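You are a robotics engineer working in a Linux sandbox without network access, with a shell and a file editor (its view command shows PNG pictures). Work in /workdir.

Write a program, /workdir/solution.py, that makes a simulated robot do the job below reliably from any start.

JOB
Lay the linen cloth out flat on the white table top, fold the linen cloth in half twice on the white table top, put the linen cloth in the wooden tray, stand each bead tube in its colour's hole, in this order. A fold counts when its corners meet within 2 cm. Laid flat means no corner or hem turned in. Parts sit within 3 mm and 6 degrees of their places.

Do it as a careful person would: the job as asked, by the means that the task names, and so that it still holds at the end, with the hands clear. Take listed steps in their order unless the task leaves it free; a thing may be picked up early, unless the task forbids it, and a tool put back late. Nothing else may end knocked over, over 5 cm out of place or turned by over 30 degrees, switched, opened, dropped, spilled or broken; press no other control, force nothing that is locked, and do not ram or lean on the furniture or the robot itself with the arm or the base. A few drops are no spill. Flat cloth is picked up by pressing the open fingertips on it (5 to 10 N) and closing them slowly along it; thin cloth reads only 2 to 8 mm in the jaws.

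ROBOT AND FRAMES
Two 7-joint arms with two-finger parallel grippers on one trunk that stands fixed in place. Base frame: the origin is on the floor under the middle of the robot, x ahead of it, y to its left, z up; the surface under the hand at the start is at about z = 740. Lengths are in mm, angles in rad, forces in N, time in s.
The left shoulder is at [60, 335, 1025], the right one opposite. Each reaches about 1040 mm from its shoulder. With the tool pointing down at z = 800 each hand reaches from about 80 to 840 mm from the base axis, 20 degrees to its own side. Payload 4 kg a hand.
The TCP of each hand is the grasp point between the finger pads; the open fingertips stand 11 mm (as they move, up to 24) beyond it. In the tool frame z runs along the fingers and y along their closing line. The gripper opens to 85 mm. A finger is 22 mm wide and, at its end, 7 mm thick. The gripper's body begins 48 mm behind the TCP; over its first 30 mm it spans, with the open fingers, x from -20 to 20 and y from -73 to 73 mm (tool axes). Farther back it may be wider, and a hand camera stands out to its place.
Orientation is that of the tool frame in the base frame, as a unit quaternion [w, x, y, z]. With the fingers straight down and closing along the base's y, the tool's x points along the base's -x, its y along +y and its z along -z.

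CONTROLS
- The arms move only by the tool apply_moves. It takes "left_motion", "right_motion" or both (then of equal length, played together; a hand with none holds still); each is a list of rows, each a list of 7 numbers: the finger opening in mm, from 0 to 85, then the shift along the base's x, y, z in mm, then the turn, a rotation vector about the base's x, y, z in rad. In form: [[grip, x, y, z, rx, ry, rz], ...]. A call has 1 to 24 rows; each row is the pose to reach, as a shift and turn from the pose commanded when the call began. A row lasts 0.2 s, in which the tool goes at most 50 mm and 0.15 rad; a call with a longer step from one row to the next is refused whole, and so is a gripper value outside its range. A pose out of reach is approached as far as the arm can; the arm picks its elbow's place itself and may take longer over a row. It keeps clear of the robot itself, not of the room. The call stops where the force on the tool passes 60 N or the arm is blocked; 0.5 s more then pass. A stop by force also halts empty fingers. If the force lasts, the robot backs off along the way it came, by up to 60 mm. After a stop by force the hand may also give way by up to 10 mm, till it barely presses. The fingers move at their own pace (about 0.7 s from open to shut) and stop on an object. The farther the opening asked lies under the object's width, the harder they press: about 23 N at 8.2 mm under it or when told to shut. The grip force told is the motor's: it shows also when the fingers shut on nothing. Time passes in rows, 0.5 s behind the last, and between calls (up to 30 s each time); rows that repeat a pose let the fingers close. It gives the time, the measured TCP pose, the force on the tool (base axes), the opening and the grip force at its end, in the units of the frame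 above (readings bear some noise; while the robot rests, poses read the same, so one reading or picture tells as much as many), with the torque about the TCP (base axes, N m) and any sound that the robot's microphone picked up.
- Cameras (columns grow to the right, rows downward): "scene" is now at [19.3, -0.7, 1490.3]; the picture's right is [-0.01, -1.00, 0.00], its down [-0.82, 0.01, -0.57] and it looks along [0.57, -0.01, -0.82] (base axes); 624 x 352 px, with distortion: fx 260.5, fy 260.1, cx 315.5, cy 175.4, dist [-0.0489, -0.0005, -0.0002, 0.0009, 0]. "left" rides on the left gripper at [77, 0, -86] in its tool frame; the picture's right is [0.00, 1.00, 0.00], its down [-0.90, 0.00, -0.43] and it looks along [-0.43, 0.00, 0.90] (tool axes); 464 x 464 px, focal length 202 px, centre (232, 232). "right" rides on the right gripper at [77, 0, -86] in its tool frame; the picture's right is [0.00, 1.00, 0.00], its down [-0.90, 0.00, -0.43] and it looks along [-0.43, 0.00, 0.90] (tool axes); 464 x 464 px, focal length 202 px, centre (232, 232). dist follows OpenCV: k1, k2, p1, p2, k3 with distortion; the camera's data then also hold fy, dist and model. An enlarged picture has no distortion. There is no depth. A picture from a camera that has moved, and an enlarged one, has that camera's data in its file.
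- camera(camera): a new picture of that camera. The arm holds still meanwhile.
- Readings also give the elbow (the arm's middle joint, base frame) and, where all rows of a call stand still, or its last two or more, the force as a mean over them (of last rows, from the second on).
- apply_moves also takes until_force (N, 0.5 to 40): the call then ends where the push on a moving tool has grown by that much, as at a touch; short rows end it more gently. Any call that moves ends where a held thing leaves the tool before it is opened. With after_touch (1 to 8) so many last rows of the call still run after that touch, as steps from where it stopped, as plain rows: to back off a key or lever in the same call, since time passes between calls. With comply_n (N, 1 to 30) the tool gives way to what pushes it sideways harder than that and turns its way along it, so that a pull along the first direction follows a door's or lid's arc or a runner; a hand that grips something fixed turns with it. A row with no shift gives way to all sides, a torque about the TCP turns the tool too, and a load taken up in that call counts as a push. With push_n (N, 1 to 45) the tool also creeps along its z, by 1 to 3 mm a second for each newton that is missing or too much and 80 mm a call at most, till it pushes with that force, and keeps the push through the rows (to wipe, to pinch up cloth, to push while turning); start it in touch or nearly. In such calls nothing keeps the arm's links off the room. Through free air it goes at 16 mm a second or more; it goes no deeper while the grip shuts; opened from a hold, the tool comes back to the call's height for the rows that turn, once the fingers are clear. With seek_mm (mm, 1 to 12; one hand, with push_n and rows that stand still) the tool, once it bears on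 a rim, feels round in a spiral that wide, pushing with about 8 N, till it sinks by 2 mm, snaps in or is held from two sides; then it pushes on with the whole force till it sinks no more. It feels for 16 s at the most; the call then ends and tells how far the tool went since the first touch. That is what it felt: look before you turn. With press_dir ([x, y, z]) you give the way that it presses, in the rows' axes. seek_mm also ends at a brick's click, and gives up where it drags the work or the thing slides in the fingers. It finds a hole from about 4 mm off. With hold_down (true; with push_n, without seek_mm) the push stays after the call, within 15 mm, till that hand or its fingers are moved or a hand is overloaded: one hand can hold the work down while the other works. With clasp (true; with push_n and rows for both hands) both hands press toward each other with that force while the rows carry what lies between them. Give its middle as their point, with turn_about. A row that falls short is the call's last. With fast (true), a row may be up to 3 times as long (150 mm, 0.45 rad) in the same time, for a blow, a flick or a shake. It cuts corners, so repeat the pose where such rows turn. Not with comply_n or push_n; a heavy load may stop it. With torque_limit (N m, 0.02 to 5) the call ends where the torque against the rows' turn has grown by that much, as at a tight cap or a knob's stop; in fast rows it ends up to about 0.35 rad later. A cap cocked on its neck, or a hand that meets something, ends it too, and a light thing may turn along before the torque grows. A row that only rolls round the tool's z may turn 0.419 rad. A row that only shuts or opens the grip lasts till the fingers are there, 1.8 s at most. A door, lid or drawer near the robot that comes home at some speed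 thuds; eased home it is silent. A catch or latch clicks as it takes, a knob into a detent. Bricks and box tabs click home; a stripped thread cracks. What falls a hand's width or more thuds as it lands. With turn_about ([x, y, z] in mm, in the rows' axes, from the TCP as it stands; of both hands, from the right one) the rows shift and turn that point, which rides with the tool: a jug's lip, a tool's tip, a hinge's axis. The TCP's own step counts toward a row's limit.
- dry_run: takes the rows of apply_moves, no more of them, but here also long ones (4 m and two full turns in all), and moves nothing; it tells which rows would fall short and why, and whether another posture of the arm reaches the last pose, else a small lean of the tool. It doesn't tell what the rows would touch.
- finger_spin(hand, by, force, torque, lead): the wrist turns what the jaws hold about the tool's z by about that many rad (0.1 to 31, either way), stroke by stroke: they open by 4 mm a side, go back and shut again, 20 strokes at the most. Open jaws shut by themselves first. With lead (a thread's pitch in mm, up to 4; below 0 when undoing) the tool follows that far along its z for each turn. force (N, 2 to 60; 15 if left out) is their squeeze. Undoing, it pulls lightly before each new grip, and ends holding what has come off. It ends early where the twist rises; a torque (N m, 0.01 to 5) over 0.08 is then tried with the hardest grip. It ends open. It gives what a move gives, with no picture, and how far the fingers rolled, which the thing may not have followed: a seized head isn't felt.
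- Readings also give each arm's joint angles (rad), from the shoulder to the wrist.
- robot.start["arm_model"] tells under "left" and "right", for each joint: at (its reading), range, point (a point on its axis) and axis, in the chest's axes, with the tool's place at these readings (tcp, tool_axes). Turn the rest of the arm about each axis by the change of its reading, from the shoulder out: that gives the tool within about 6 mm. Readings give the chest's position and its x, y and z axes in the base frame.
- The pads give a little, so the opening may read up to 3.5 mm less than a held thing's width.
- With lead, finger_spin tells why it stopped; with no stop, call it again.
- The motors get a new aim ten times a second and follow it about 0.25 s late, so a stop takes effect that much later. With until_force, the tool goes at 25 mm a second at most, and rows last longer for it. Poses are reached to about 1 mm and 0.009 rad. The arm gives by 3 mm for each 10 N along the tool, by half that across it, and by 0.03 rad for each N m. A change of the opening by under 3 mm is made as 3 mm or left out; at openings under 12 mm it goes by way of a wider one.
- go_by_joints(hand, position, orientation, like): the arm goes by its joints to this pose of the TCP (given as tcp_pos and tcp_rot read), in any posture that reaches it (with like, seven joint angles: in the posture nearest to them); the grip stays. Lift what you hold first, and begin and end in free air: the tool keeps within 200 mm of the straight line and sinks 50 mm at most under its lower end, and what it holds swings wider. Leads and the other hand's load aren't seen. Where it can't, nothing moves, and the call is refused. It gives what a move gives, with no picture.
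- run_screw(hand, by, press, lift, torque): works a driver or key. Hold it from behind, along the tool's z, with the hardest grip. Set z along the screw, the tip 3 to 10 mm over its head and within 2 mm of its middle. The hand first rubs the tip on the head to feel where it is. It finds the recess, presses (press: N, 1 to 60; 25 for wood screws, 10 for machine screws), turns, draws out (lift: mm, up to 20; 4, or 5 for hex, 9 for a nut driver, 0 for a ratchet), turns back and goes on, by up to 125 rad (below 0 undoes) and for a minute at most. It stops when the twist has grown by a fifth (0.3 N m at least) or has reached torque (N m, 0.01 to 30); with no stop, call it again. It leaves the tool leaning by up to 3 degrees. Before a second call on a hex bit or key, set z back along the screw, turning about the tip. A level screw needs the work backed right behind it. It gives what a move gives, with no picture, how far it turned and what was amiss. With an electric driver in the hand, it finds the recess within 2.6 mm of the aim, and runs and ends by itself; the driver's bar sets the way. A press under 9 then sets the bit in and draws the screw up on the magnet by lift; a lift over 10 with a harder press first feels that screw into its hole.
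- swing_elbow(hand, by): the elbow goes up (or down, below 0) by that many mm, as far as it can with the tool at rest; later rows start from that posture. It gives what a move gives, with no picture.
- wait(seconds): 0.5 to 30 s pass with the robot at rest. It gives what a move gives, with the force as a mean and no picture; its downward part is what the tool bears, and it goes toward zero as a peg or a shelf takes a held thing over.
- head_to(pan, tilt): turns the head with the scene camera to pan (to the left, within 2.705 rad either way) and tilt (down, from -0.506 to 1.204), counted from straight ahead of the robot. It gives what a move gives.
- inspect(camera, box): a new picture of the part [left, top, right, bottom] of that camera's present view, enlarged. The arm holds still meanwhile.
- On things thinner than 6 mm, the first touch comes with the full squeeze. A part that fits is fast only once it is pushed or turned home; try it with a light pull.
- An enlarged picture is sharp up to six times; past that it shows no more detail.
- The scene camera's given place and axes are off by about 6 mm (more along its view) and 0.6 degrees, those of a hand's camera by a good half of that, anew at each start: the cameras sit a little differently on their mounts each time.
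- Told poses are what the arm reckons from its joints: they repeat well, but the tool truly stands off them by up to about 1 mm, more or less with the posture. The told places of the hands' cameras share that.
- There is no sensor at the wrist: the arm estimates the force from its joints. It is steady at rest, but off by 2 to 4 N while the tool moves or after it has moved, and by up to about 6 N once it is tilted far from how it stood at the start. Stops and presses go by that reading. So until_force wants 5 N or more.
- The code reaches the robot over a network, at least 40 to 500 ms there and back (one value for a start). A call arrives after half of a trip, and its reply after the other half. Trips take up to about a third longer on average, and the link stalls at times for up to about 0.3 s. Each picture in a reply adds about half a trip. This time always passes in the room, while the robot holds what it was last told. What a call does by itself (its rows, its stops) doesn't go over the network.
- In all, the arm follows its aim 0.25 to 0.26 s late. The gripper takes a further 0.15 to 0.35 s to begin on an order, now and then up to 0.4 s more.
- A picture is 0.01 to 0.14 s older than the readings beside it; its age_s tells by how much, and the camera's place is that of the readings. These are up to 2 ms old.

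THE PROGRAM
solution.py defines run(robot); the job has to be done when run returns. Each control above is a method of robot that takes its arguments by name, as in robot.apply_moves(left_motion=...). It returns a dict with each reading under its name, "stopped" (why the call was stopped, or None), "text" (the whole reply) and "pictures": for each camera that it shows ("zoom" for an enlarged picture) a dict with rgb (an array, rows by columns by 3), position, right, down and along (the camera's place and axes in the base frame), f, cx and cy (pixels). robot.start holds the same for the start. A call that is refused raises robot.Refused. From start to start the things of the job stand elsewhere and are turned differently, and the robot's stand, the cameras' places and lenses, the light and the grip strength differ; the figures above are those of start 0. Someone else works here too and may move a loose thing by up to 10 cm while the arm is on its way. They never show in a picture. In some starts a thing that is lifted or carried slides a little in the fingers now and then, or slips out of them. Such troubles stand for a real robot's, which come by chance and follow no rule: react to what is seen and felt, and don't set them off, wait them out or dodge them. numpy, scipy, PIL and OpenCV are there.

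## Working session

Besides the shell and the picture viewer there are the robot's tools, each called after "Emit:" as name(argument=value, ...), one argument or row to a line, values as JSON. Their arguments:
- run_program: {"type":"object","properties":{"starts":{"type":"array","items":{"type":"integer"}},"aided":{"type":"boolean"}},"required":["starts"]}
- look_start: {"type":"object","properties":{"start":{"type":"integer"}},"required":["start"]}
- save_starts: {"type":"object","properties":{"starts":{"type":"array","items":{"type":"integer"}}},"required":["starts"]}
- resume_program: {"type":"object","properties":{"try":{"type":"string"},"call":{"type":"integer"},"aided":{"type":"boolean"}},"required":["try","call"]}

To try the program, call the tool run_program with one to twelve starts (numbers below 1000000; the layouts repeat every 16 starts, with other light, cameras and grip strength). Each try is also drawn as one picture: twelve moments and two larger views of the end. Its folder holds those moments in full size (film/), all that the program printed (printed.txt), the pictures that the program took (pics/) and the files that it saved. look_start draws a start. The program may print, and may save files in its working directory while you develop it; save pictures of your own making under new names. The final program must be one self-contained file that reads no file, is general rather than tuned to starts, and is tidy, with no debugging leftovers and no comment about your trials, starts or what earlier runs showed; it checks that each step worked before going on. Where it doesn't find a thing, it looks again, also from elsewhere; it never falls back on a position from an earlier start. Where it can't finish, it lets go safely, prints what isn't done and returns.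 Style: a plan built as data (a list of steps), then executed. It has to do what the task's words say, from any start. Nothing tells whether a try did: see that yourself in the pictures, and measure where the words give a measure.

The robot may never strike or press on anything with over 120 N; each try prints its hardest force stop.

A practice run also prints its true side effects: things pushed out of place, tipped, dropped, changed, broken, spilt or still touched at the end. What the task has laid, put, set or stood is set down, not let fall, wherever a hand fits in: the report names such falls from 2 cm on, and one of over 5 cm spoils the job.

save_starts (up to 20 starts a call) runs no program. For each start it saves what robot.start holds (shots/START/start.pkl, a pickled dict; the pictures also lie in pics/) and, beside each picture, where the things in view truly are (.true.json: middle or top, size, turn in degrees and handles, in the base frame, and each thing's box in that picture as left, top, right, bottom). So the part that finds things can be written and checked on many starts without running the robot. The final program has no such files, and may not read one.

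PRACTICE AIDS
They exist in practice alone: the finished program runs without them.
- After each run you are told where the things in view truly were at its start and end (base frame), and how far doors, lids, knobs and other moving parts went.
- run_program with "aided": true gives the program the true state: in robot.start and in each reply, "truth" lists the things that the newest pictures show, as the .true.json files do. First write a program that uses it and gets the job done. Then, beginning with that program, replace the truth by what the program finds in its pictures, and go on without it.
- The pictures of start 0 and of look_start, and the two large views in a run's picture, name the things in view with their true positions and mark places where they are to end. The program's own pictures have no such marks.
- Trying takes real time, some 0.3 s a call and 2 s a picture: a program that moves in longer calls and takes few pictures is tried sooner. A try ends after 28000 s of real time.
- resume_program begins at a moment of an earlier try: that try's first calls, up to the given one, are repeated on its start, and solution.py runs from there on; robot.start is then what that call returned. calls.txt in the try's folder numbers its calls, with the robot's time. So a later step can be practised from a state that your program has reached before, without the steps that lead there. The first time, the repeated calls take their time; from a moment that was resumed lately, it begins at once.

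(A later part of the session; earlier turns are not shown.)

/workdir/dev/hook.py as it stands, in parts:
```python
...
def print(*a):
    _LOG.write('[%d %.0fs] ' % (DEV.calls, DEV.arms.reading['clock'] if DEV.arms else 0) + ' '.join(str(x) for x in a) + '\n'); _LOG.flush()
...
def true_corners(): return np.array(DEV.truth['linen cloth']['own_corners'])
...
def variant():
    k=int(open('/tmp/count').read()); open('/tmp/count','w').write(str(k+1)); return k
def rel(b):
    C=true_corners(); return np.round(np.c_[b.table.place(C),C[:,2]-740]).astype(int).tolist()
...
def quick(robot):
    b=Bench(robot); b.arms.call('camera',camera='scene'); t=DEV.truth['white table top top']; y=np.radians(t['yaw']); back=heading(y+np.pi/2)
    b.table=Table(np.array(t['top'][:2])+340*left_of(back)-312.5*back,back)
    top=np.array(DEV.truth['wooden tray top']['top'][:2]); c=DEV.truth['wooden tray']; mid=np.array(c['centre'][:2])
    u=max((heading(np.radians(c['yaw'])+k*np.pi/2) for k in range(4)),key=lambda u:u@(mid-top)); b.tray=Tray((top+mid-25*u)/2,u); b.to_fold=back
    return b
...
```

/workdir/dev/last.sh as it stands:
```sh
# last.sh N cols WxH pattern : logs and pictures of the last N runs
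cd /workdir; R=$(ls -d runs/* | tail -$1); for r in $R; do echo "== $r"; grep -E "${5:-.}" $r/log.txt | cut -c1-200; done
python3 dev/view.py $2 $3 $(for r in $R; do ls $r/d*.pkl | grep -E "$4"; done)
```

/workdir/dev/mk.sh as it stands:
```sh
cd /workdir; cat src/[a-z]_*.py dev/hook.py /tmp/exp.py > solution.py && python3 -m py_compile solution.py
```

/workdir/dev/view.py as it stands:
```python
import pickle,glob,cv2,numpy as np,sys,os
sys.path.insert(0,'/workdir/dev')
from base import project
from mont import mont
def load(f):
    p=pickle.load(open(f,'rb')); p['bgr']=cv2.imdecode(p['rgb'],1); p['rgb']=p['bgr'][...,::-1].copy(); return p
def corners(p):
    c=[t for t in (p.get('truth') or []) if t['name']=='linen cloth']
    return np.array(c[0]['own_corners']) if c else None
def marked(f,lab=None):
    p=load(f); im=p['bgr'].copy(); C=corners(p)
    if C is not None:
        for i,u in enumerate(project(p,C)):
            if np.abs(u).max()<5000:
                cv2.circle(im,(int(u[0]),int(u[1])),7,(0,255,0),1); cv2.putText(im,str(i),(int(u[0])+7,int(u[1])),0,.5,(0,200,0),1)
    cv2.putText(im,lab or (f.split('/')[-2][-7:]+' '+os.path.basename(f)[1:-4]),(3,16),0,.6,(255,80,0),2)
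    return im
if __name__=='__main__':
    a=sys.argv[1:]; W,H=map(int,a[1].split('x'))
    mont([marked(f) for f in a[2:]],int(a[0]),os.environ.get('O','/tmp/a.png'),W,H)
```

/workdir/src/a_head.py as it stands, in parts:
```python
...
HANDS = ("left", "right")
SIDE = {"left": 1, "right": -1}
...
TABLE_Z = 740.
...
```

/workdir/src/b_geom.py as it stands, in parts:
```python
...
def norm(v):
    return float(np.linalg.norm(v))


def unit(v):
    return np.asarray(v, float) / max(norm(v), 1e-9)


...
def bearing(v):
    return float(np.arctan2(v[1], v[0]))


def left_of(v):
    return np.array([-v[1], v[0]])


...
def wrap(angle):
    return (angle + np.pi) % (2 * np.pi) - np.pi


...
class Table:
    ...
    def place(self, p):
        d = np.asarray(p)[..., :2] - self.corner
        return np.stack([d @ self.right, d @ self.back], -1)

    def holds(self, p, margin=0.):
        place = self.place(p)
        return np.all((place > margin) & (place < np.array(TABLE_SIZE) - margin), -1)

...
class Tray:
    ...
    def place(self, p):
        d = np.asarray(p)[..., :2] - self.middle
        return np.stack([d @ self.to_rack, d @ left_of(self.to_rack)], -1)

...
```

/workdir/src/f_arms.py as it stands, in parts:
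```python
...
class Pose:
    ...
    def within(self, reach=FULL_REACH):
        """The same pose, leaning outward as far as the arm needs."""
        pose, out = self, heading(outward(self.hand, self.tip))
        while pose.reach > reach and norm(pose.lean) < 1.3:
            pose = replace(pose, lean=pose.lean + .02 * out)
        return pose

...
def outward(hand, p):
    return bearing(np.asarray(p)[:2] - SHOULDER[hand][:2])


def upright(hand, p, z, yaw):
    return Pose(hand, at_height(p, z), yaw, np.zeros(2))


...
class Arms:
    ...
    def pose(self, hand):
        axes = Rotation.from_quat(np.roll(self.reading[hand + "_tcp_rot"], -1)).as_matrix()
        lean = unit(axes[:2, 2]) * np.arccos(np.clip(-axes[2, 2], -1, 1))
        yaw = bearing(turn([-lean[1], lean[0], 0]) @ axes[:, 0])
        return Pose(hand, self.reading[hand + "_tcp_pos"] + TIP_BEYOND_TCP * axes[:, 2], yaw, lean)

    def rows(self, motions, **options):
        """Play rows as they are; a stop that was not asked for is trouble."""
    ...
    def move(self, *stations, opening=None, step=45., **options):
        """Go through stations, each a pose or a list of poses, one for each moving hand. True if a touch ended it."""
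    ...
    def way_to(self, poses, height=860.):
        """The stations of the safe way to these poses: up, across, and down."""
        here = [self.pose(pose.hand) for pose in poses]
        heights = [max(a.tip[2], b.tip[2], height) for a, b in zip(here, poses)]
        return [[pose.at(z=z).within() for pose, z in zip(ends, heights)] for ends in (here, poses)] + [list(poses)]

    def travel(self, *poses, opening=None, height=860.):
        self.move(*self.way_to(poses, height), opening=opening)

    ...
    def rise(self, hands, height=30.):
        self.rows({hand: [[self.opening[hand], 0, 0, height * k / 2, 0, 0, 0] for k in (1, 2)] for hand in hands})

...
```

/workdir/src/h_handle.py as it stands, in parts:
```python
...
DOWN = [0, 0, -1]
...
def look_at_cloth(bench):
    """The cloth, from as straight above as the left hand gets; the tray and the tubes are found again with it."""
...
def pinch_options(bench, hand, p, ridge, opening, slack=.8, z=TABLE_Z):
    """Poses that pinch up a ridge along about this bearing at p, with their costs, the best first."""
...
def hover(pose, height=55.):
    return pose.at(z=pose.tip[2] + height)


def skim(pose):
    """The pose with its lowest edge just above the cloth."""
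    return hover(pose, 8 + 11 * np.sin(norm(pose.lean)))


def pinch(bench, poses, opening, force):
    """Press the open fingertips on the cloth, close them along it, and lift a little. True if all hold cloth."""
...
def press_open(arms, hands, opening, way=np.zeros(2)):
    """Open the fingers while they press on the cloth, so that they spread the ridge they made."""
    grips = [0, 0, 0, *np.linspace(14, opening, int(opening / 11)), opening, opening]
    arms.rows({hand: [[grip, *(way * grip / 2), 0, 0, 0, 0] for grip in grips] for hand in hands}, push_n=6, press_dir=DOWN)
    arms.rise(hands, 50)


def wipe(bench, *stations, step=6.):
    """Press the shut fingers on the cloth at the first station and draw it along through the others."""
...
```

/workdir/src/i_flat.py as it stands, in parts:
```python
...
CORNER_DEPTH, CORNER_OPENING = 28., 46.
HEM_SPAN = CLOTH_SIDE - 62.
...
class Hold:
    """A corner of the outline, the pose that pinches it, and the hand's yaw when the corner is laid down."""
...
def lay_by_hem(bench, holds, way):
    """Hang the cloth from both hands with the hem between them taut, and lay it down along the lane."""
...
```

Emit:
resume_program(
  try="030_start4",
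  call=92,
  aided=true,
)

```text
start 4: the program crashed; ended at 231 s after 6 calls; force stops 0; side effects: bw cone tipped; bw cone was pushed out of place; picture: runs/031_start4/film.png
truly, at the start (base frame, mm): linen cloth middle [567.0, 162.0, 760.0], its own corners [[488.0, 203.0, 762.0], [552.0, 154.0, 741.0], [514.0, 107.0, 741.0], [656.0, 209.0, 741.0]], 23% lying open; white table top top [672.0, 23.0, 740.0], turned -90.0 degrees; wooden tray top [670.0, -54.0, 745.0], turned 165.0 degrees; wooden tray middle [663.0, -78.0, 754.0], turned 165.0 degrees; bead tube middle [460.0, -34.0, 768.0], turned -60.0 degrees; bead tube middle [493.0, -203.0, 768.0], turned -27.0 degrees; bead tube middle [737.0, -282.0, 768.0], turned -27.0 degrees; bead tube middle [562.0, -262.0, 768.0], turned 70.0 degrees; cone holder middle [513.0, 468.0, 774.0], turned -90.0 degrees; tension disc middle [577.0, 468.0, 762.0], turned -90.0 degrees; tension weight middle [629.0, 468.0, 759.0], turned -90.0 degrees; violet cord cone middle [693.0, 468.0, 813.0], turned -90.0 degrees; spooler parts board middle [605.0, 508.0, 757.0], turned -90.0 degrees; tension disc middle [511.0, 548.0, 762.0], turned -90.0 degrees; guide arm middle [604.0, 548.0, 765.0], turned -90.0 degrees; guide mast middle [695.0, 548.0, 835.0], turned -90.0 degrees
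truly, at the end (base frame, mm): linen cloth middle [568.0, 225.0, 744.0], its own corners [[695.0, 78.0, 745.0], [420.0, 104.0, 741.0], [469.0, 369.0, 749.0], [697.0, 322.0, 759.0]], 90% lying open; white table top top [672.0, 23.0, 740.0], turned -90.0 degrees; wooden tray top [670.0, -54.0, 745.0], turned 165.0 degrees; wooden tray middle [663.0, -78.0, 754.0], turned 165.0 degrees; bead tube middle [460.0, -34.0, 768.0], turned -60.0 degrees; bead tube middle [493.0, -203.0, 768.0], turned -27.0 degrees; bead tube middle [737.0, -282.0, 768.0], turned -27.0 degrees; bead tube middle [562.0, -262.0, 768.0], turned 70.0 degrees; cone holder middle [513.0, 468.0, 774.0], turned -90.0 degrees; tension disc middle [577.0, 468.0, 762.0], turned -90.0 degrees; tension disc middle [511.0, 548.0, 762.0], turned -90.0 degrees; tension weight middle [629.0, 468.0, 759.0], turned -90.0 degrees; spooler parts board middle [605.0, 508.0, 757.0], turned -90.0 degrees; guide arm middle [604.0, 548.0, 765.0], turned -90.0 degrees; guide mast middle [695.0, 548.0, 835.0], turned -90.0 degrees; spooler bed middle [570.0, 763.0, 780.0], turned -90.0 degrees
Traceback (most recent call last):
  File "solution.py", line 1817, in run
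    peek(b,C[k],lean=.7); peek(b,C[k],yaw=outward('left',C[k])+(-1.2 if k==3 else 1.3),lean=.6)
    ~~~~^^^^^^^^^^^^^^^^
  File "solution.py", line 1805, in peek
    b.arms.travel(pose,opening=85,height=820); b.arms.close_view(hand,around(p,750,r))
    ~~~~~~~~~~~~~^^^^^^^^^^^^^^^^^^^^^^^^^^^^
  File "solution.py", line 693, in travel
    self.move(*self.way_to(poses, height), opening=opening)
    ~~~~~~~~~^^^^^^^^^^^^^^^^^^^^^^^^^^^^^^^^^^^^^^^^^^^^^^
  File "solution.py", line 673, in move
    raise Trouble(f"the {pose.hand} hand fell short of its aim")
<run_path>.Trouble: the left hand fell short of its aim
```

```bash
cd /workdir; sh dev/last.sh 1 4 440x440 "peek|look_at"
```

```text
== runs/031_start4
[6 230s] SHORT ['left hand out of reach, approached as far as the arm can: row 13 (row 13: joint 4 at its end (1 is at the shoulder); short by 23.0 mm and 0.105 rad)']
```

View /tmp/a.png

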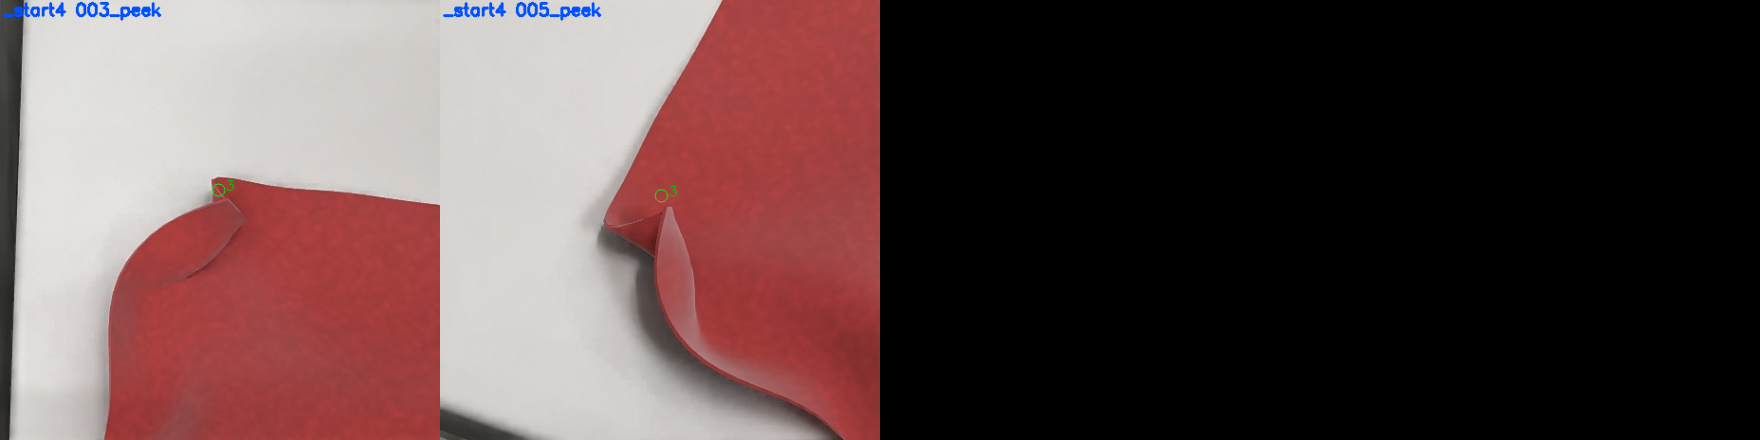

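```bash
cd /workdir && cat > /tmp/exp.py <<'EOF'
def run(robot):
    b=quick(robot); arms=b.arms; T=b.table
    for i,j in ((3,1),(2,0),(3,1)):
        C=true_corners()[:,:2]; u=unit(C[j]-C[i])
        def at(h,p): return upright(h,p,TABLE_Z,bearing(u)+(0 if h=='left' else np.pi)+np.pi/2*(1 if abs(wrap(bearing(u)+(0 if h=='left' else np.pi)+np.pi/2-outward(h,p)))<1.57 else -1)).within(700)
        wipe(b,[at('left',C[i]+75*u),at('right',C[j]-75*u)],[at('left',C[i]-15*u),at('right',C[j]+10*u)])
        look_at_cloth(b)
EOF
sh dev/mk.sh
```

```text
(no output)
```

Emit:
resume_program(
  try="030_start4",
  call=92,
  aided=true,
)

```text
start 4: the program ran to its end; ended at 285 s after 25 calls; force stops 0; side effects: none; picture: runs/032_start4/film.png
truly, at the start (base frame, mm): linen cloth middle [567.0, 162.0, 760.0], its own corners [[488.0, 203.0, 762.0], [552.0, 154.0, 741.0], [514.0, 107.0, 741.0], [656.0, 209.0, 741.0]], 23% lying open; white table top top [672.0, 23.0, 740.0], turned -90.0 degrees; wooden tray top [670.0, -54.0, 745.0], turned 165.0 degrees; wooden tray middle [663.0, -78.0, 754.0], turned 165.0 degrees; bead tube middle [460.0, -34.0, 768.0], turned -60.0 degrees; bead tube middle [493.0, -203.0, 768.0], turned -27.0 degrees; bead tube middle [737.0, -282.0, 768.0], turned -27.0 degrees; bead tube middle [562.0, -262.0, 768.0], turned 70.0 degrees; cone holder middle [513.0, 468.0, 774.0], turned -90.0 degrees; tension disc middle [577.0, 468.0, 762.0], turned -90.0 degrees; tension weight middle [629.0, 468.0, 759.0], turned -90.0 degrees; violet cord cone middle [693.0, 468.0, 813.0], turned -90.0 degrees; spooler parts board middle [605.0, 508.0, 757.0], turned -90.0 degrees; tension disc middle [511.0, 548.0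, 762.0], turned -90.0 degrees; guide arm middle [604.0, 548.0, 765.0], turned -90.0 degrees; guide mast middle [695.0, 548.0, 835.0], turned -90.0 degrees
truly, at the end (base frame, mm): linen cloth middle [612.0, 346.0, 750.0], its own corners [[753.0, 438.0, 741.0], [654.0, 219.0, 741.0], [460.0, 267.0, 746.0], [593.0, 462.0, 767.0]], 52% lying open; white table top top [672.0, 23.0, 740.0], turned -90.0 degrees; wooden tray top [669.0, -57.0, 745.0], turned 166.0 degrees; wooden tray middle [662.0, -81.0, 754.0], turned 166.0 degrees; bead tube middle [460.0, -34.0, 768.0], turned -60.0 degrees; bead tube middle [493.0, -203.0, 768.0], turned -27.0 degrees; bead tube middle [737.0, -282.0, 768.0], turned -27.0 degrees; bead tube middle [562.0, -262.0, 768.0], turned 70.0 degrees; cone holder middle [513.0, 468.0, 774.0], turned -90.0 degrees; tension disc middle [576.0, 469.0, 762.0], turned -91.0 degrees; violet cord cone middle [693.0, 468.0, 813.0], turned -90.0 degrees; tension weight middle [629.0, 468.0, 759.0], turned -90.0 degrees; guide mast middle [695.0, 548.0, 835.0], turned -90.0 degrees; spooler parts board middle [605.0, 508.0, 757.0], turned -90.0 degrees; tension disc middle [511.0, 548.0, 762.0], turned -90.0 degrees; guide arm middle [604.0, 548.0, 765.0], turned -90.0 degrees
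```

```bash
cd /workdir; sh dev/last.sh 1 3 560x560 "peek|look_at"
```

```text
== runs/032_start4
[10 241s] STATE area 0.85 open 0.86 it is not spread out [[297, 286, 6], [292, 20, 1], [34, 62, 3], [40, 322, 4]]
[17 262s] STATE area 0.71 open 0.71  [[336, 332, 31], [304, 84, 1], [55, 92, 8], [84, 318, 6]]
[25 285s] STATE area 0.46 open 0.52  [[-75, 394, 1], [144, 294, 1], [96, 100, 6], [-99, 234, 27]]
```

View /tmp/a.png

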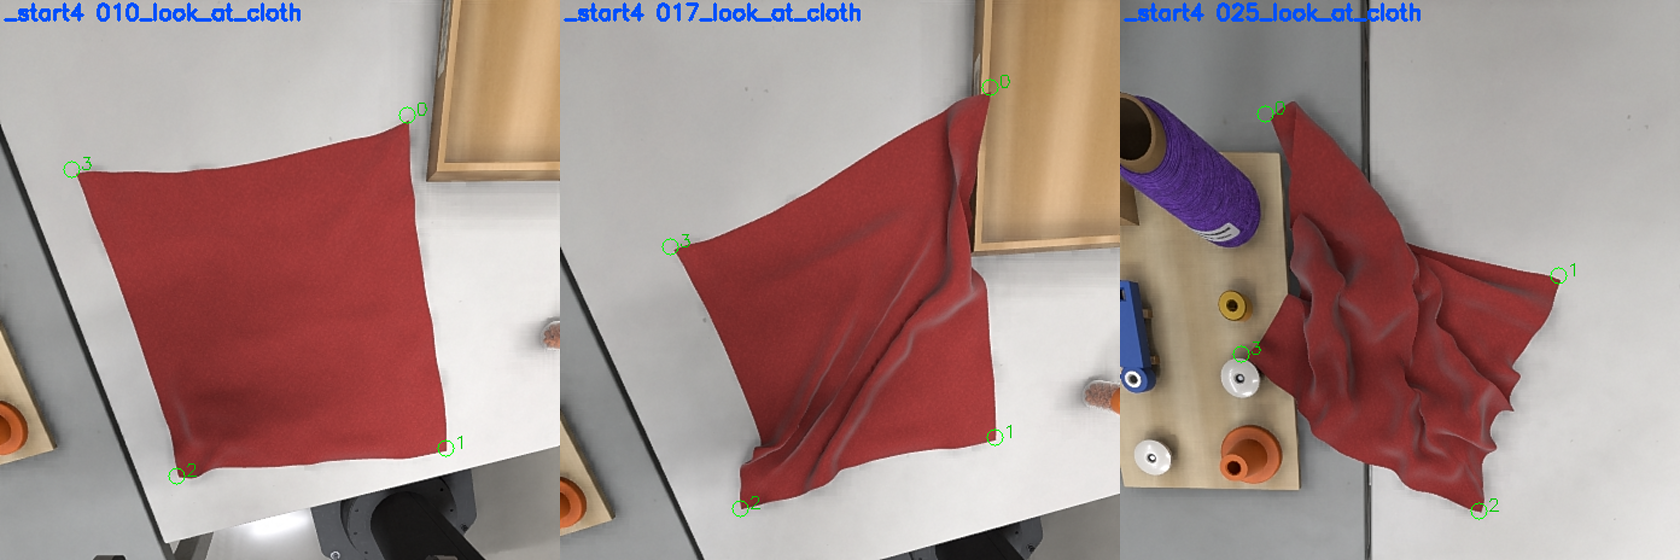

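```bash
cd /workdir && echo 0 > /tmp/count; cat > /tmp/exp.py <<'EOF'
def best(b,h,p,u):
    o=[(abs(wrap(y-outward(h,p))),y) for y in (bearing(u)+np.pi/2,bearing(u)-np.pi/2)]
    return upright(h,p,TABLE_Z,min(o)[1]).within(700)
def pinned(b,pin,start,way,mode):
    arms=b.arms; u=unit(way); P=best(b,'right',pin,u); W=best(b,'left',start,u)
    arms.move(*arms.way_to([hover(W),hover(P)],820),[skim(W),skim(P)],opening=0)
    arms.rows({h:[[0,0,0,0,0,0,0]]*4 for h in HANDS},push_n=4,press_dir=DOWN)
    print('z',[arms.pose(h).tip[2]-740 for h in HANDS])
    n=int(norm(way)/5); sh=[way*k/n for k in range(1,n+1)]
    if mode=='press':
        arms.rows({'left':[[0,*s,0,0,0,0] for s in sh],'right':[[0]*7]*n},push_n=4,press_dir=DOWN)
    elif mode=='back':
        sh+=[way*.6,way*.3]; arms.rows({'left':[[0,*s,0,0,0,0] for s in sh],'right':[[0]*7]*len(sh)},push_n=4,press_dir=DOWN)
    else:
        arms.rows({'left':[[0,0,0,mode,0,0,0]]*2+[[0,*s,mode,0,0,0] for s in sh]})
    print('end z',arms.pose('left').tip[2]-740,arms.reading['left_ft_force'],rel(b))
    arms.rise(['left'],50); arms.rise(['right'],50)
def run(robot):
    b=quick(robot); arms=b.arms; T=b.table; v=variant()
    for k in (3,2):
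        C=true_corners()[:,:2]; m=C.mean(0); u=unit(C[k]-m); o=C[{3:0,2:1}[k]]; h=unit(C[k]-o); n=left_of(h)*np.sign(left_of(h)@(m-C[k]))
        if v==0: pinned(b,C[k]-190*u,C[k]-12*u,25*u,'back')
        if v==1: pinned(b,C[k]-190*u,C[k]-55*u,75*u,2.5)
        if v==2: pinned(b,C[k]-210*h+18*n,C[k]-55*h+14*n,70*h,'press')
    look_at_cloth(b)
EOF
sh dev/mk.sh
```

```text
(no output)
```

Emit:
resume_program(
  try="030_start4",
  call=92,
  aided=true,
)

```text
start 4: the program ran to its end; ended at 253 s after 17 calls; force stops 0; side effects: none; picture: runs/033_start4/film.png
truly, at the start (base frame, mm): linen cloth middle [567.0, 162.0, 760.0], its own corners [[488.0, 203.0, 762.0], [552.0, 154.0, 741.0], [514.0, 107.0, 741.0], [656.0, 209.0, 741.0]], 23% lying open; white table top top [672.0, 23.0, 740.0], turned -90.0 degrees; wooden tray top [670.0, -54.0, 745.0], turned 165.0 degrees; wooden tray middle [663.0, -78.0, 754.0], turned 165.0 degrees; bead tube middle [460.0, -34.0, 768.0], turned -60.0 degrees; bead tube middle [493.0, -203.0, 768.0], turned -27.0 degrees; bead tube middle [737.0, -282.0, 768.0], turned -27.0 degrees; bead tube middle [562.0, -262.0, 768.0], turned 70.0 degrees; cone holder middle [513.0, 468.0, 774.0], turned -90.0 degrees; tension disc middle [577.0, 468.0, 762.0], turned -90.0 degrees; tension weight middle [629.0, 468.0, 759.0], turned -90.0 degrees; violet cord cone middle [693.0, 468.0, 813.0], turned -90.0 degrees; spooler parts board middle [605.0, 508.0, 757.0], turned -90.0 degrees; tension disc middle [511.0, 548.0, 762.0], turned -90.0 degrees; guide arm middle [604.0, 548.0, 765.0], turned -90.0 degrees; guide mast middle [695.0, 548.0, 835.0], turned -90.0 degrees
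truly, at the end (base frame, mm): linen cloth middle [570.0, 225.0, 744.0], its own corners [[696.0, 79.0, 745.0], [421.0, 105.0, 741.0], [478.0, 367.0, 749.0], [711.0, 346.0, 750.0]], 90% lying open; white table top top [672.0, 23.0, 740.0], turned -90.0 degrees; wooden tray top [670.0, -54.0, 745.0], turned 165.0 degrees; wooden tray middle [663.0, -78.0, 754.0], turned 165.0 degrees; bead tube middle [460.0, -34.0, 768.0], turned -60.0 degrees; bead tube middle [493.0, -203.0, 768.0], turned -27.0 degrees; bead tube middle [737.0, -282.0, 768.0], turned -27.0 degrees; bead tube middle [562.0, -262.0, 768.0], turned 70.0 degrees; cone holder middle [513.0, 468.0, 774.0], turned -90.0 degrees; tension disc middle [577.0, 468.0, 762.0], turned -90.0 degrees; violet cord cone middle [693.0, 468.0, 813.0], turned -90.0 degrees; tension weight middle [629.0, 468.0, 759.0], turned -90.0 degrees; spooler parts board middle [605.0, 508.0, 757.0], turned -90.0 degrees; tension disc middle [511.0, 548.0, 762.0], turned -90.0 degrees; guide mast middle [695.0, 548.0, 835.0], turned -90.0 degrees; guide arm middle [604.0, 548.0, 765.0], turned -90.0 degrees
```

Emit:
resume_program(
  try="030_start4",
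  call=92,
  aided=true,
)

```text
start 4: the program ran to its end; ended at 255 s after 17 calls; force stops 0; side effects: none; picture: runs/034_start4/film.png
truly, at the start (base frame, mm): linen cloth middle [567.0, 162.0, 760.0], its own corners [[488.0, 203.0, 762.0], [552.0, 154.0, 741.0], [514.0, 107.0, 741.0], [656.0, 209.0, 741.0]], 23% lying open; white table top top [672.0, 23.0, 740.0], turned -90.0 degrees; wooden tray top [670.0, -54.0, 745.0], turned 165.0 degrees; wooden tray middle [663.0, -78.0, 754.0], turned 165.0 degrees; bead tube middle [460.0, -34.0, 768.0], turned -60.0 degrees; bead tube middle [493.0, -203.0, 768.0], turned -27.0 degrees; bead tube middle [737.0, -282.0, 768.0], turned -27.0 degrees; bead tube middle [562.0, -262.0, 768.0], turned 70.0 degrees; cone holder middle [513.0, 468.0, 774.0], turned -90.0 degrees; tension disc middle [577.0, 468.0, 762.0], turned -90.0 degrees; tension weight middle [629.0, 468.0, 759.0], turned -90.0 degrees; violet cord cone middle [693.0, 468.0, 813.0], turned -90.0 degrees; spooler parts board middle [605.0, 508.0, 757.0], turned -90.0 degrees; tension disc middle [511.0, 548.0, 762.0], turned -90.0 degrees; guide arm middle [604.0, 548.0, 765.0], turned -90.0 degrees; guide mast middle [695.0, 548.0, 835.0], turned -90.0 degrees
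truly, at the end (base frame, mm): linen cloth middle [564.0, 228.0, 743.0], its own corners [[693.0, 81.0, 744.0], [419.0, 108.0, 741.0], [456.0, 374.0, 747.0], [701.0, 348.0, 756.0]], 91% lying open; white table top top [672.0, 23.0, 740.0], turned -90.0 degrees; wooden tray top [670.0, -54.0, 745.0], turned 165.0 degrees; wooden tray middle [663.0, -78.0, 754.0], turned 165.0 degrees; bead tube middle [460.0, -34.0, 768.0], turned -60.0 degrees; bead tube middle [493.0, -203.0, 768.0], turned -27.0 degrees; bead tube middle [737.0, -282.0, 768.0], turned -27.0 degrees; bead tube middle [562.0, -262.0, 768.0], turned 70.0 degrees; cone holder middle [513.0, 468.0, 774.0], turned -90.0 degrees; tension disc middle [577.0, 468.0, 762.0], turned -90.0 degrees; violet cord cone middle [693.0, 468.0, 813.0], turned -90.0 degrees; tension weight middle [629.0, 468.0, 759.0], turned -90.0 degrees; tension disc middle [511.0, 548.0, 762.0], turned -90.0 degrees; spooler parts board middle [605.0, 508.0, 757.0], turned -90.0 degrees; guide mast middle [695.0, 548.0, 835.0], turned -90.0 degrees; guide arm middle [604.0, 548.0, 765.0], turned -90.0 degrees
```

Emit:
resume_program(
  try="030_start4",
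  call=92,
  aided=true,
)

```text
start 4: the program ran to its end; ended at 251 s after 16 calls; force stops 0; side effects: none; picture: runs/035_start4/film.png
truly, at the start (base frame, mm): linen cloth middle [567.0, 162.0, 760.0], its own corners [[488.0, 203.0, 762.0], [552.0, 154.0, 741.0], [514.0, 107.0, 741.0], [656.0, 209.0, 741.0]], 23% lying open; white table top top [672.0, 23.0, 740.0], turned -90.0 degrees; wooden tray top [670.0, -54.0, 745.0], turned 165.0 degrees; wooden tray middle [663.0, -78.0, 754.0], turned 165.0 degrees; bead tube middle [460.0, -34.0, 768.0], turned -60.0 degrees; bead tube middle [493.0, -203.0, 768.0], turned -27.0 degrees; bead tube middle [737.0, -282.0, 768.0], turned -27.0 degrees; bead tube middle [562.0, -262.0, 768.0], turned 70.0 degrees; cone holder middle [513.0, 468.0, 774.0], turned -90.0 degrees; tension disc middle [577.0, 468.0, 762.0], turned -90.0 degrees; tension weight middle [629.0, 468.0, 759.0], turned -90.0 degrees; violet cord cone middle [693.0, 468.0, 813.0], turned -90.0 degrees; spooler parts board middle [605.0, 508.0, 757.0], turned -90.0 degrees; tension disc middle [511.0, 548.0, 762.0], turned -90.0 degrees; guide arm middle [604.0, 548.0, 765.0], turned -90.0 degrees; guide mast middle [695.0, 548.0, 835.0], turned -90.0 degrees
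truly, at the end (base frame, mm): linen cloth middle [569.0, 234.0, 743.0], its own corners [[695.0, 93.0, 747.0], [424.0, 108.0, 741.0], [450.0, 375.0, 748.0], [700.0, 344.0, 763.0]], 93% lying open; white table top top [672.0, 23.0, 740.0], turned -90.0 degrees; wooden tray top [670.0, -54.0, 745.0], turned 165.0 degrees; wooden tray middle [663.0, -78.0, 754.0], turned 165.0 degrees; bead tube middle [460.0, -34.0, 768.0], turned -60.0 degrees; bead tube middle [493.0, -203.0, 768.0], turned -27.0 degrees; bead tube middle [737.0, -282.0, 768.0], turned -27.0 degrees; bead tube middle [562.0, -262.0, 768.0], turned 70.0 degrees; cone holder middle [513.0, 468.0, 774.0], turned -90.0 degrees; tension disc middle [577.0, 468.0, 762.0], turned -90.0 degrees; violet cord cone middle [693.0, 468.0, 813.0], turned -90.0 degrees; tension weight middle [629.0, 468.0, 759.0], turned -90.0 degrees; spooler parts board middle [605.0, 508.0, 757.0], turned -90.0 degrees; tension disc middle [511.0, 548.0, 762.0], turned -90.0 degrees; guide mast middle [695.0, 548.0, 835.0], turned -90.0 degrees; guide arm middle [604.0, 548.0, 765.0], turned -90.0 degrees
```

```bash
cd /workdir; sh dev/last.sh 3 3 560x560 "peek|look_at"
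```

```text
== runs/033_start4
[4 228s] z [5.800047985124593, 7.432359871410085]
[5 230s] end z 1.300240130871316 [0.6, 1.8, 2.8] [[284, 336, 5], [258, 62, 1], [-7, 112, 8], [20, 344, 10]]
[9 239s] z [5.90038399001628, 2.701345903907736]
[10 241s] end z 1.400095998080019 [-2.2, 1.0, 0.5] [[284, 336, 5], [258, 62, 1], [2, 118, 7], [17, 352, 10]]
[17 253s] STATE area 0.89 open 0.9 it is not spread out [[284, 336, 5], [258, 62, 1], [-4, 118, 9], [17, 352, 10]]
== runs/034_start4
[4 228s] z [4.200623799136679, 3.733813924756646]
[5 232s] end z 6.500623799136633 [-0.1, 1.1, 1.2] [[285, 336, 5], [259, 60, 1], [-6, 110, 9], [15, 354, 5]]
[9 240s] z [6.200239848895194, 2.5859843771085025]
[10 244s] end z 8.000191879307863 [-0.8, 1.3, 0.4] [[282, 334, 4], [255, 60, 1], [-11, 96, 6], [15, 340, 16]]
[17 255s] STATE area 0.89 open 0.91 it is not spread out [[282, 334, 4], [255, 60, 1], [-11, 96, 7], [15, 342, 16]]
== runs/035_start4
[3 227s] z [2.8002399870406407, 3.255718693350218]
[4 231s] end z 1.2006239519557766 [-0.7, -1.4, 3.9] [[269, 336, 10], [259, 66, 1], [-7, 110, 7], [22, 336, 16]]
[8 236s] z [5.200047964793839, 3.000095960560202]
[9 240s] end z 1.0004796436247716 [-1.2, -4.2, 6.3] [[270, 336, 8], [253, 66, 1], [-20, 100, 5], [20, 340, 23]]
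[16 251s] STATE area 0.92 open 0.93 it is not spread out [[270, 336, 7], [255, 64, 1], [-12, 90, 8], [19, 340, 23]]
```

View /tmp/a.png

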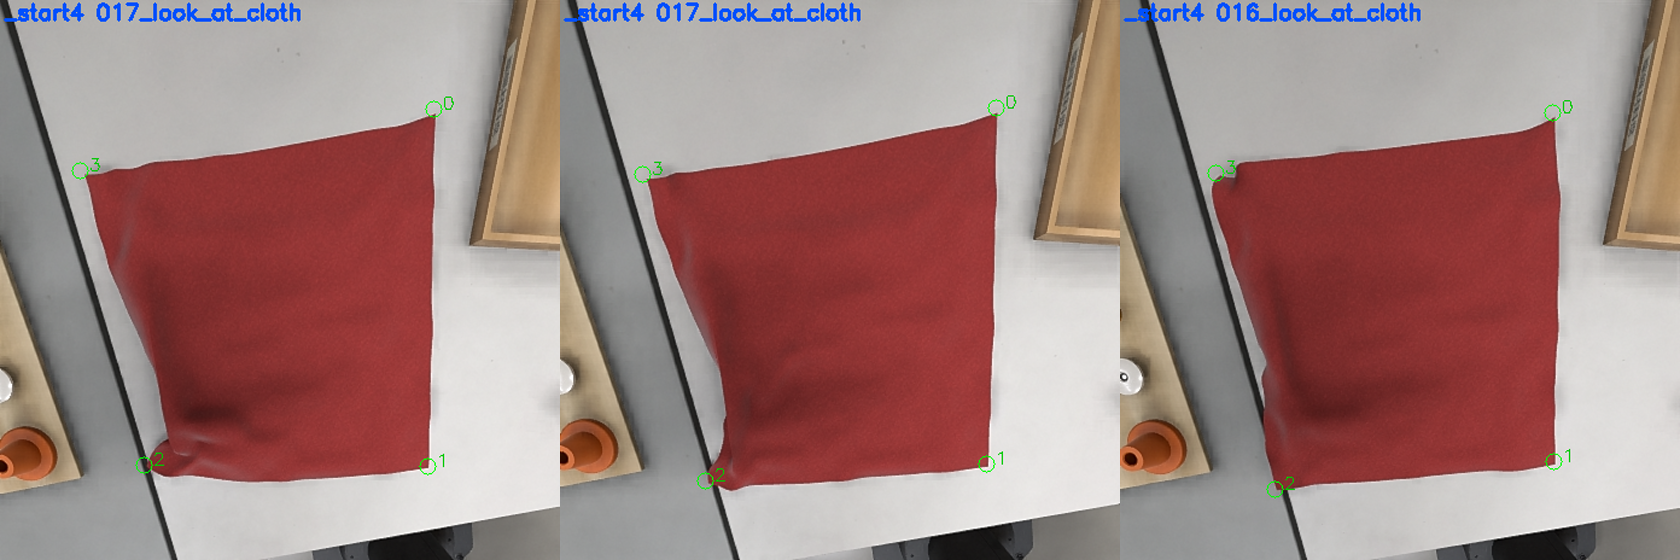

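```bash
cd /workdir && echo 0 > /tmp/count; cat > /tmp/exp.py <<'EOF'
V=[(28,46,0,'press'),(20,30,0,'press'),(20,30,0,'plain'),(25,36,1,'press')]
def run(robot):
    global release, CORNER_DEPTH, CORNER_OPENING
    b=quick(robot); arms=b.arms; T=b.table; CORNER_DEPTH,CORNER_OPENING,par,how=V[variant()]; print(CORNER_DEPTH,CORNER_OPENING,par,how)
    if how=='press':
        def release(arms,poses,g):
            arms.move([p.at(z=TABLE_Z+4+11*np.sin(norm(p.lean))) for p in poses]); press_open(arms,HANDS,g+8)
    for n in range(2):
        C=true_corners()[:,:2]; P=T.place(C); far=np.argsort(-P[:,1])[:2]; far=far[np.argsort(P[far,0])]; m=C.mean(0); holds=[]; u=unit(C[far[1]]-C[far[0]])
        for h,k in zip(HANDS,far):
            inn=unit(m-C[k]); ridge=SIDE[h]*u if par else inn
            pose=pinch_options(b,h,C[k]+CORNER_DEPTH*inn,bearing(ridge),CORNER_OPENING,0. if par else .3)[0][1]
            holds.append(Hold(None,pose,pose.yaw+bearing(T.right)-bearing(u)))
        arms.travel(*[hover(h.pose) for h in holds],opening=CORNER_OPENING)
        pinch(b,[h.pose for h in holds],CORNER_OPENING,9)
        global HEM_SPAN; HEM_SPAN=276-CORNER_DEPTH*1.41-(4 if par else CORNER_OPENING*.48)
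        lay_by_hem(b,holds,1); look_at_cloth(b)
EOF
sh dev/mk.sh
```

```text
(no output)
```

Emit:
resume_program(
  try="022_start4",
  call=104,
  aided=true,
)

```text
start 4: the program ran to its end; ended at 336 s after 30 calls; force stops 0; side effects: none; picture: runs/036_start4/film.png
truly, at the start (base frame, mm): linen cloth middle [567.0, 162.0, 760.0], its own corners [[488.0, 203.0, 762.0], [552.0, 154.0, 741.0], [514.0, 107.0, 741.0], [656.0, 209.0, 741.0]], 23% lying open; white table top top [672.0, 23.0, 740.0], turned -90.0 degrees; wooden tray top [670.0, -54.0, 745.0], turned 165.0 degrees; wooden tray middle [663.0, -78.0, 754.0], turned 165.0 degrees; bead tube middle [460.0, -34.0, 768.0], turned -60.0 degrees; bead tube middle [493.0, -203.0, 768.0], turned -27.0 degrees; bead tube middle [737.0, -282.0, 768.0], turned -27.0 degrees; bead tube middle [562.0, -262.0, 768.0], turned 70.0 degrees; cone holder middle [513.0, 468.0, 774.0], turned -90.0 degrees; tension disc middle [577.0, 468.0, 762.0], turned -90.0 degrees; tension weight middle [629.0, 468.0, 759.0], turned -90.0 degrees; violet cord cone middle [693.0, 468.0, 813.0], turned -90.0 degrees; spooler parts board middle [605.0, 508.0, 757.0], turned -90.0 degrees; tension disc middle [511.0, 548.0, 762.0], turned -90.0 degrees; guide arm middle [604.0, 548.0, 765.0], turned -90.0 degrees; guide mast middle [695.0, 548.0, 835.0], turned -90.0 degrees
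truly, at the end (base frame, mm): linen cloth middle [551.0, 207.0, 743.0], its own corners [[474.0, 342.0, 746.0], [462.0, 67.0, 741.0], [685.0, 88.0, 745.0], [682.0, 322.0, 741.0]], 78% lying open; white table top top [672.0, 23.0, 740.0], turned -90.0 degrees; wooden tray top [670.0, -54.0, 745.0], turned 165.0 degrees; wooden tray middle [663.0, -78.0, 754.0], turned 165.0 degrees; bead tube middle [460.0, -34.0, 768.0], turned -60.0 degrees; bead tube middle [493.0, -203.0, 768.0], turned -27.0 degrees; bead tube middle [737.0, -282.0, 768.0], turned -27.0 degrees; bead tube middle [562.0, -262.0, 768.0], turned 70.0 degrees; cone holder middle [513.0, 468.0, 774.0], turned -90.0 degrees; tension disc middle [577.0, 468.0, 762.0], turned -90.0 degrees; violet cord cone middle [693.0, 468.0, 813.0], turned -90.0 degrees; tension weight middle [629.0, 468.0, 759.0], turned -90.0 degrees; spooler parts board middle [605.0, 508.0, 757.0], turned -90.0 degrees; tension disc middle [511.0, 548.0, 762.0], turned -90.0 degrees; guide mast middle [695.0, 548.0, 835.0], turned -90.0 degrees; guide arm middle [604.0, 548.0, 765.0], turned -90.0 degrees
```

Emit:
resume_program(
  try="022_start4",
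  call=104,
  aided=true,
)

```text
start 4: the program crashed; ended at 300 s after 16 calls; force stops 0; side effects: none; picture: runs/037_start4/film.png
truly, at the start (base frame, mm): linen cloth middle [567.0, 162.0, 760.0], its own corners [[488.0, 203.0, 762.0], [552.0, 154.0, 741.0], [514.0, 107.0, 741.0], [656.0, 209.0, 741.0]], 23% lying open; white table top top [672.0, 23.0, 740.0], turned -90.0 degrees; wooden tray top [670.0, -54.0, 745.0], turned 165.0 degrees; wooden tray middle [663.0, -78.0, 754.0], turned 165.0 degrees; bead tube middle [460.0, -34.0, 768.0], turned -60.0 degrees; bead tube middle [493.0, -203.0, 768.0], turned -27.0 degrees; bead tube middle [737.0, -282.0, 768.0], turned -27.0 degrees; bead tube middle [562.0, -262.0, 768.0], turned 70.0 degrees; cone holder middle [513.0, 468.0, 774.0], turned -90.0 degrees; tension disc middle [577.0, 468.0, 762.0], turned -90.0 degrees; tension weight middle [629.0, 468.0, 759.0], turned -90.0 degrees; violet cord cone middle [693.0, 468.0, 813.0], turned -90.0 degrees; spooler parts board middle [605.0, 508.0, 757.0], turned -90.0 degrees; tension disc middle [511.0, 548.0, 762.0], turned -90.0 degrees; guide arm middle [604.0, 548.0, 765.0], turned -90.0 degrees; guide mast middle [695.0, 548.0, 835.0], turned -90.0 degrees
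truly, at the end (base frame, mm): linen cloth middle [493.0, 105.0, 753.0], its own corners [[492.0, 143.0, 746.0], [415.0, 27.0, 741.0], [672.0, 69.0, 747.0], [414.0, 76.0, 742.0]], 30% lying open; white table top top [672.0, 23.0, 740.0], turned -90.0 degrees; wooden tray top [670.0, -54.0, 745.0], turned 165.0 degrees; wooden tray middle [663.0, -78.0, 754.0], turned 165.0 degrees; bead tube middle [460.0, -34.0, 768.0], turned -60.0 degrees; bead tube middle [493.0, -203.0, 768.0], turned -27.0 degrees; bead tube middle [737.0, -282.0, 768.0], turned -27.0 degrees; bead tube middle [562.0, -262.0, 768.0], turned 70.0 degrees; cone holder middle [513.0, 468.0, 774.0], turned -90.0 degrees; tension disc middle [577.0, 468.0, 762.0], turned -90.0 degrees; tension weight middle [629.0, 468.0, 759.0], turned -90.0 degrees; violet cord cone middle [693.0, 468.0, 813.0], turned -90.0 degrees
Traceback (most recent call last):
  File "solution.py", line 1824, in run
    pose=pinch_options(b,h,C[k]+CORNER_DEPTH*inn,bearing(ridge),CORNER_OPENING,0. if par else .3)[0][1]
         ~~~~~~~~~~~~~~~~~~~~~~~~~~~~~~~~~~~~~~~~~~~~~~~~~~~~~~~~~~~~~~~~~~~~~~~~~~~~~~~~~~~~~~~~^^^
IndexError: list index out of range
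```

Emit:
resume_program(
  try="022_start4",
  call=104,
  aided=true,
)

```text
start 4: the program crashed; ended at 319 s after 21 calls; force stops 0; side effects: kit cloth is still touched; picture: runs/038_start4/film.png
truly, at the start (base frame, mm): linen cloth middle [567.0, 162.0, 760.0], its own corners [[488.0, 203.0, 762.0], [552.0, 154.0, 741.0], [514.0, 107.0, 741.0], [656.0, 209.0, 741.0]], 23% lying open; white table top top [672.0, 23.0, 740.0], turned -90.0 degrees; wooden tray top [670.0, -54.0, 745.0], turned 165.0 degrees; wooden tray middle [663.0, -78.0, 754.0], turned 165.0 degrees; bead tube middle [460.0, -34.0, 768.0], turned -60.0 degrees; bead tube middle [493.0, -203.0, 768.0], turned -27.0 degrees; bead tube middle [737.0, -282.0, 768.0], turned -27.0 degrees; bead tube middle [562.0, -262.0, 768.0], turned 70.0 degrees; cone holder middle [513.0, 468.0, 774.0], turned -90.0 degrees; tension disc middle [577.0, 468.0, 762.0], turned -90.0 degrees; tension weight middle [629.0, 468.0, 759.0], turned -90.0 degrees; violet cord cone middle [693.0, 468.0, 813.0], turned -90.0 degrees; spooler parts board middle [605.0, 508.0, 757.0], turned -90.0 degrees; tension disc middle [511.0, 548.0, 762.0], turned -90.0 degrees; guide arm middle [604.0, 548.0, 765.0], turned -90.0 degrees; guide mast middle [695.0, 548.0, 835.0], turned -90.0 degrees
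truly, at the end (base frame, mm): linen cloth middle [360.0, 115.0, 850.0], its own corners [[347.0, 243.0, 746.0], [386.0, 61.0, 810.0], [365.0, 93.0, 1031.0], [387.0, 12.0, 787.0]], 14% lying open; white table top top [672.0, 23.0, 740.0], turned -90.0 degrees; wooden tray top [670.0, -54.0, 745.0], turned 165.0 degrees; wooden tray middle [663.0, -78.0, 754.0], turned 165.0 degrees; bead tube middle [460.0, -34.0, 768.0], turned -60.0 degrees; bead tube middle [493.0, -203.0, 768.0], turned -27.0 degrees; bead tube middle [737.0, -282.0, 768.0], turned -27.0 degrees; bead tube middle [562.0, -262.0, 768.0], turned 70.0 degrees; cone holder middle [513.0, 468.0, 774.0], turned -90.0 degrees; tension disc middle [577.0, 468.0, 762.0], turned -90.0 degrees; tension disc middle [511.0, 548.0, 762.0], turned -90.0 degrees; tension weight middle [629.0, 468.0, 759.0], turned -90.0 degrees; spooler parts board middle [605.0, 508.0, 757.0], turned -90.0 degrees; violet cord cone middle [693.0, 468.0, 813.0], turned -90.0 degrees; guide arm middle [604.0, 548.0, 765.0], turned -90.0 degrees
Traceback (most recent call last):
  File "solution.py", line 1829, in run
    lay_by_hem(b,holds,1); look_at_cloth(b)
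    ~~~~~~~~~~^^^^^^^^^^^
  File "solution.py", line 1160, in lay_by_hem
    arms.move(hands_at(*HEM_LAY[0], HEM_SPAN), step=8, until_force=5)
    ~~~~~~~~~^^^^^^^^^^^^^^^^^^^^^^^^^^^^^^^^^^^^^^^^^^^^^^^^^^^^^^^^
  File "solution.py", line 669, in move
    if self.rows(self.rows_along(way[first:first + 25], opening), **options):
       ~~~~~~~~~^^^^^^^^^^^^^^^^^^^^^^^^^^^^^^^^^^^^^^^^^^^^^^^^^^^^^^^^^^^^
  File "solution.py", line 648, in rows
    raise Slip("what was held has left the fingers")
<run_path>.Slip: what was held has left the fingers
```

Emit:
resume_program(
  try="022_start4",
  call=104,
  aided=true,
)

```text
start 4: the program ran to its end; ended at 343 s after 30 calls; force stops 0; side effects: none; picture: runs/039_start4/film.png
truly, at the start (base frame, mm): linen cloth middle [567.0, 162.0, 760.0], its own corners [[488.0, 203.0, 762.0], [552.0, 154.0, 741.0], [514.0, 107.0, 741.0], [656.0, 209.0, 741.0]], 23% lying open; white table top top [672.0, 23.0, 740.0], turned -90.0 degrees; wooden tray top [670.0, -54.0, 745.0], turned 165.0 degrees; wooden tray middle [663.0, -78.0, 754.0], turned 165.0 degrees; bead tube middle [460.0, -34.0, 768.0], turned -60.0 degrees; bead tube middle [493.0, -203.0, 768.0], turned -27.0 degrees; bead tube middle [737.0, -282.0, 768.0], turned -27.0 degrees; bead tube middle [562.0, -262.0, 768.0], turned 70.0 degrees; cone holder middle [513.0, 468.0, 774.0], turned -90.0 degrees; tension disc middle [577.0, 468.0, 762.0], turned -90.0 degrees; tension weight middle [629.0, 468.0, 759.0], turned -90.0 degrees; violet cord cone middle [693.0, 468.0, 813.0], turned -90.0 degrees; spooler parts board middle [605.0, 508.0, 757.0], turned -90.0 degrees; tension disc middle [511.0, 548.0, 762.0], turned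 -90.0 degrees; guide arm middle [604.0, 548.0, 765.0], turned -90.0 degrees; guide mast middle [695.0, 548.0, 835.0], turned -90.0 degrees
truly, at the end (base frame, mm): linen cloth middle [561.0, 214.0, 743.0], its own corners [[480.0, 348.0, 745.0], [466.0, 73.0, 741.0], [682.0, 81.0, 741.0], [670.0, 347.0, 745.0]], 82% lying open; white table top top [672.0, 23.0, 740.0], turned -90.0 degrees; wooden tray top [670.0, -54.0, 745.0], turned 165.0 degrees; wooden tray middle [663.0, -78.0, 754.0], turned 165.0 degrees; bead tube middle [460.0, -34.0, 768.0], turned -60.0 degrees; bead tube middle [493.0, -203.0, 768.0], turned -27.0 degrees; bead tube middle [737.0, -282.0, 768.0], turned -27.0 degrees; bead tube middle [562.0, -262.0, 768.0], turned 70.0 degrees; cone holder middle [513.0, 468.0, 774.0], turned -90.0 degrees; tension disc middle [577.0, 468.0, 762.0], turned -90.0 degrees; violet cord cone middle [693.0, 468.0, 813.0], turned -90.0 degrees; tension weight middle [629.0, 468.0, 759.0], turned -90.0 degrees; spooler parts board middle [605.0, 508.0, 757.0], turned -90.0 degrees; tension disc middle [511.0, 548.0, 762.0], turned -90.0 degrees; guide mast middle [695.0, 548.0, 835.0], turned -90.0 degrees; guide arm middle [604.0, 548.0, 765.0], turned -90.0 degrees
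```

```bash
cd /workdir; sh dev/last.sh 4 4 460x460 "peek|look_at"
```

```text
== runs/036_start4
[1 258s] 28 46 0 press
[5 271s] pinched [('left', 1.7), ('right', 1.7)]
[7 276s] span 215 [1.7, 1.7]
[16 295s] STATE area 0.84 open 0.86 it is not spread out [[9, 118, 5], [284, 92, 1], [290, 314, 4], [21, 322, 5]]
[20 312s] pinched [('left', 2.0), ('right', 2.3)]
[22 316s] span 213 [2.0, 2.3]
[30 336s] STATE area 0.77 open 0.78  [[21, 114, 6], [296, 102, 1], [275, 326, 5], [41, 322, 1]]
== runs/037_start4
[1 258s] 20 30 0 press
[5 273s] pinched [('left', 0.9), ('right', 2.0)]
[7 279s] span 234 [0.9, 2.0]
[16 300s] STATE area 0.28 open 0.3  [[220, 132, 6], [336, 56, 1], [294, 312, 7], [287, 54, 2]]
== runs/038_start4
[1 258s] 20 30 0 plain
[5 273s] pinched [('left', 0.9), ('right', 2.0)]
[7 279s] span 234 [0.9, 2.0]
[15 297s] STATE area 0.28 open 0.3  [[219, 130, 5], [338, 52, 1], [281, 314, 4], [285, 50, 1]]
[19 314s] pinched [('left', 2.9), ('right', 1.7)]
== runs/039_start4
[1 258s] 25 36 1 press
[5 270s] pinched [('left', 6.1), ('right', 7.5)]
[7 274s] span 236 [6.1, 7.5]
[16 297s] STATE area 0.82 open 0.83 it is not spread out [[21, 116, 5], [297, 114, 1], [288, 318, 2], [16, 320, 10]]
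[20 314s] pinched [('left', 2.0), ('right', 8.4)]
[22 319s] span 237 [2.0, 8.4]
[30 343s] STATE area 0.8 open 0.82  [[15, 120, 5], [290, 106, 1], [282, 322, 1], [16, 310, 5]]
```

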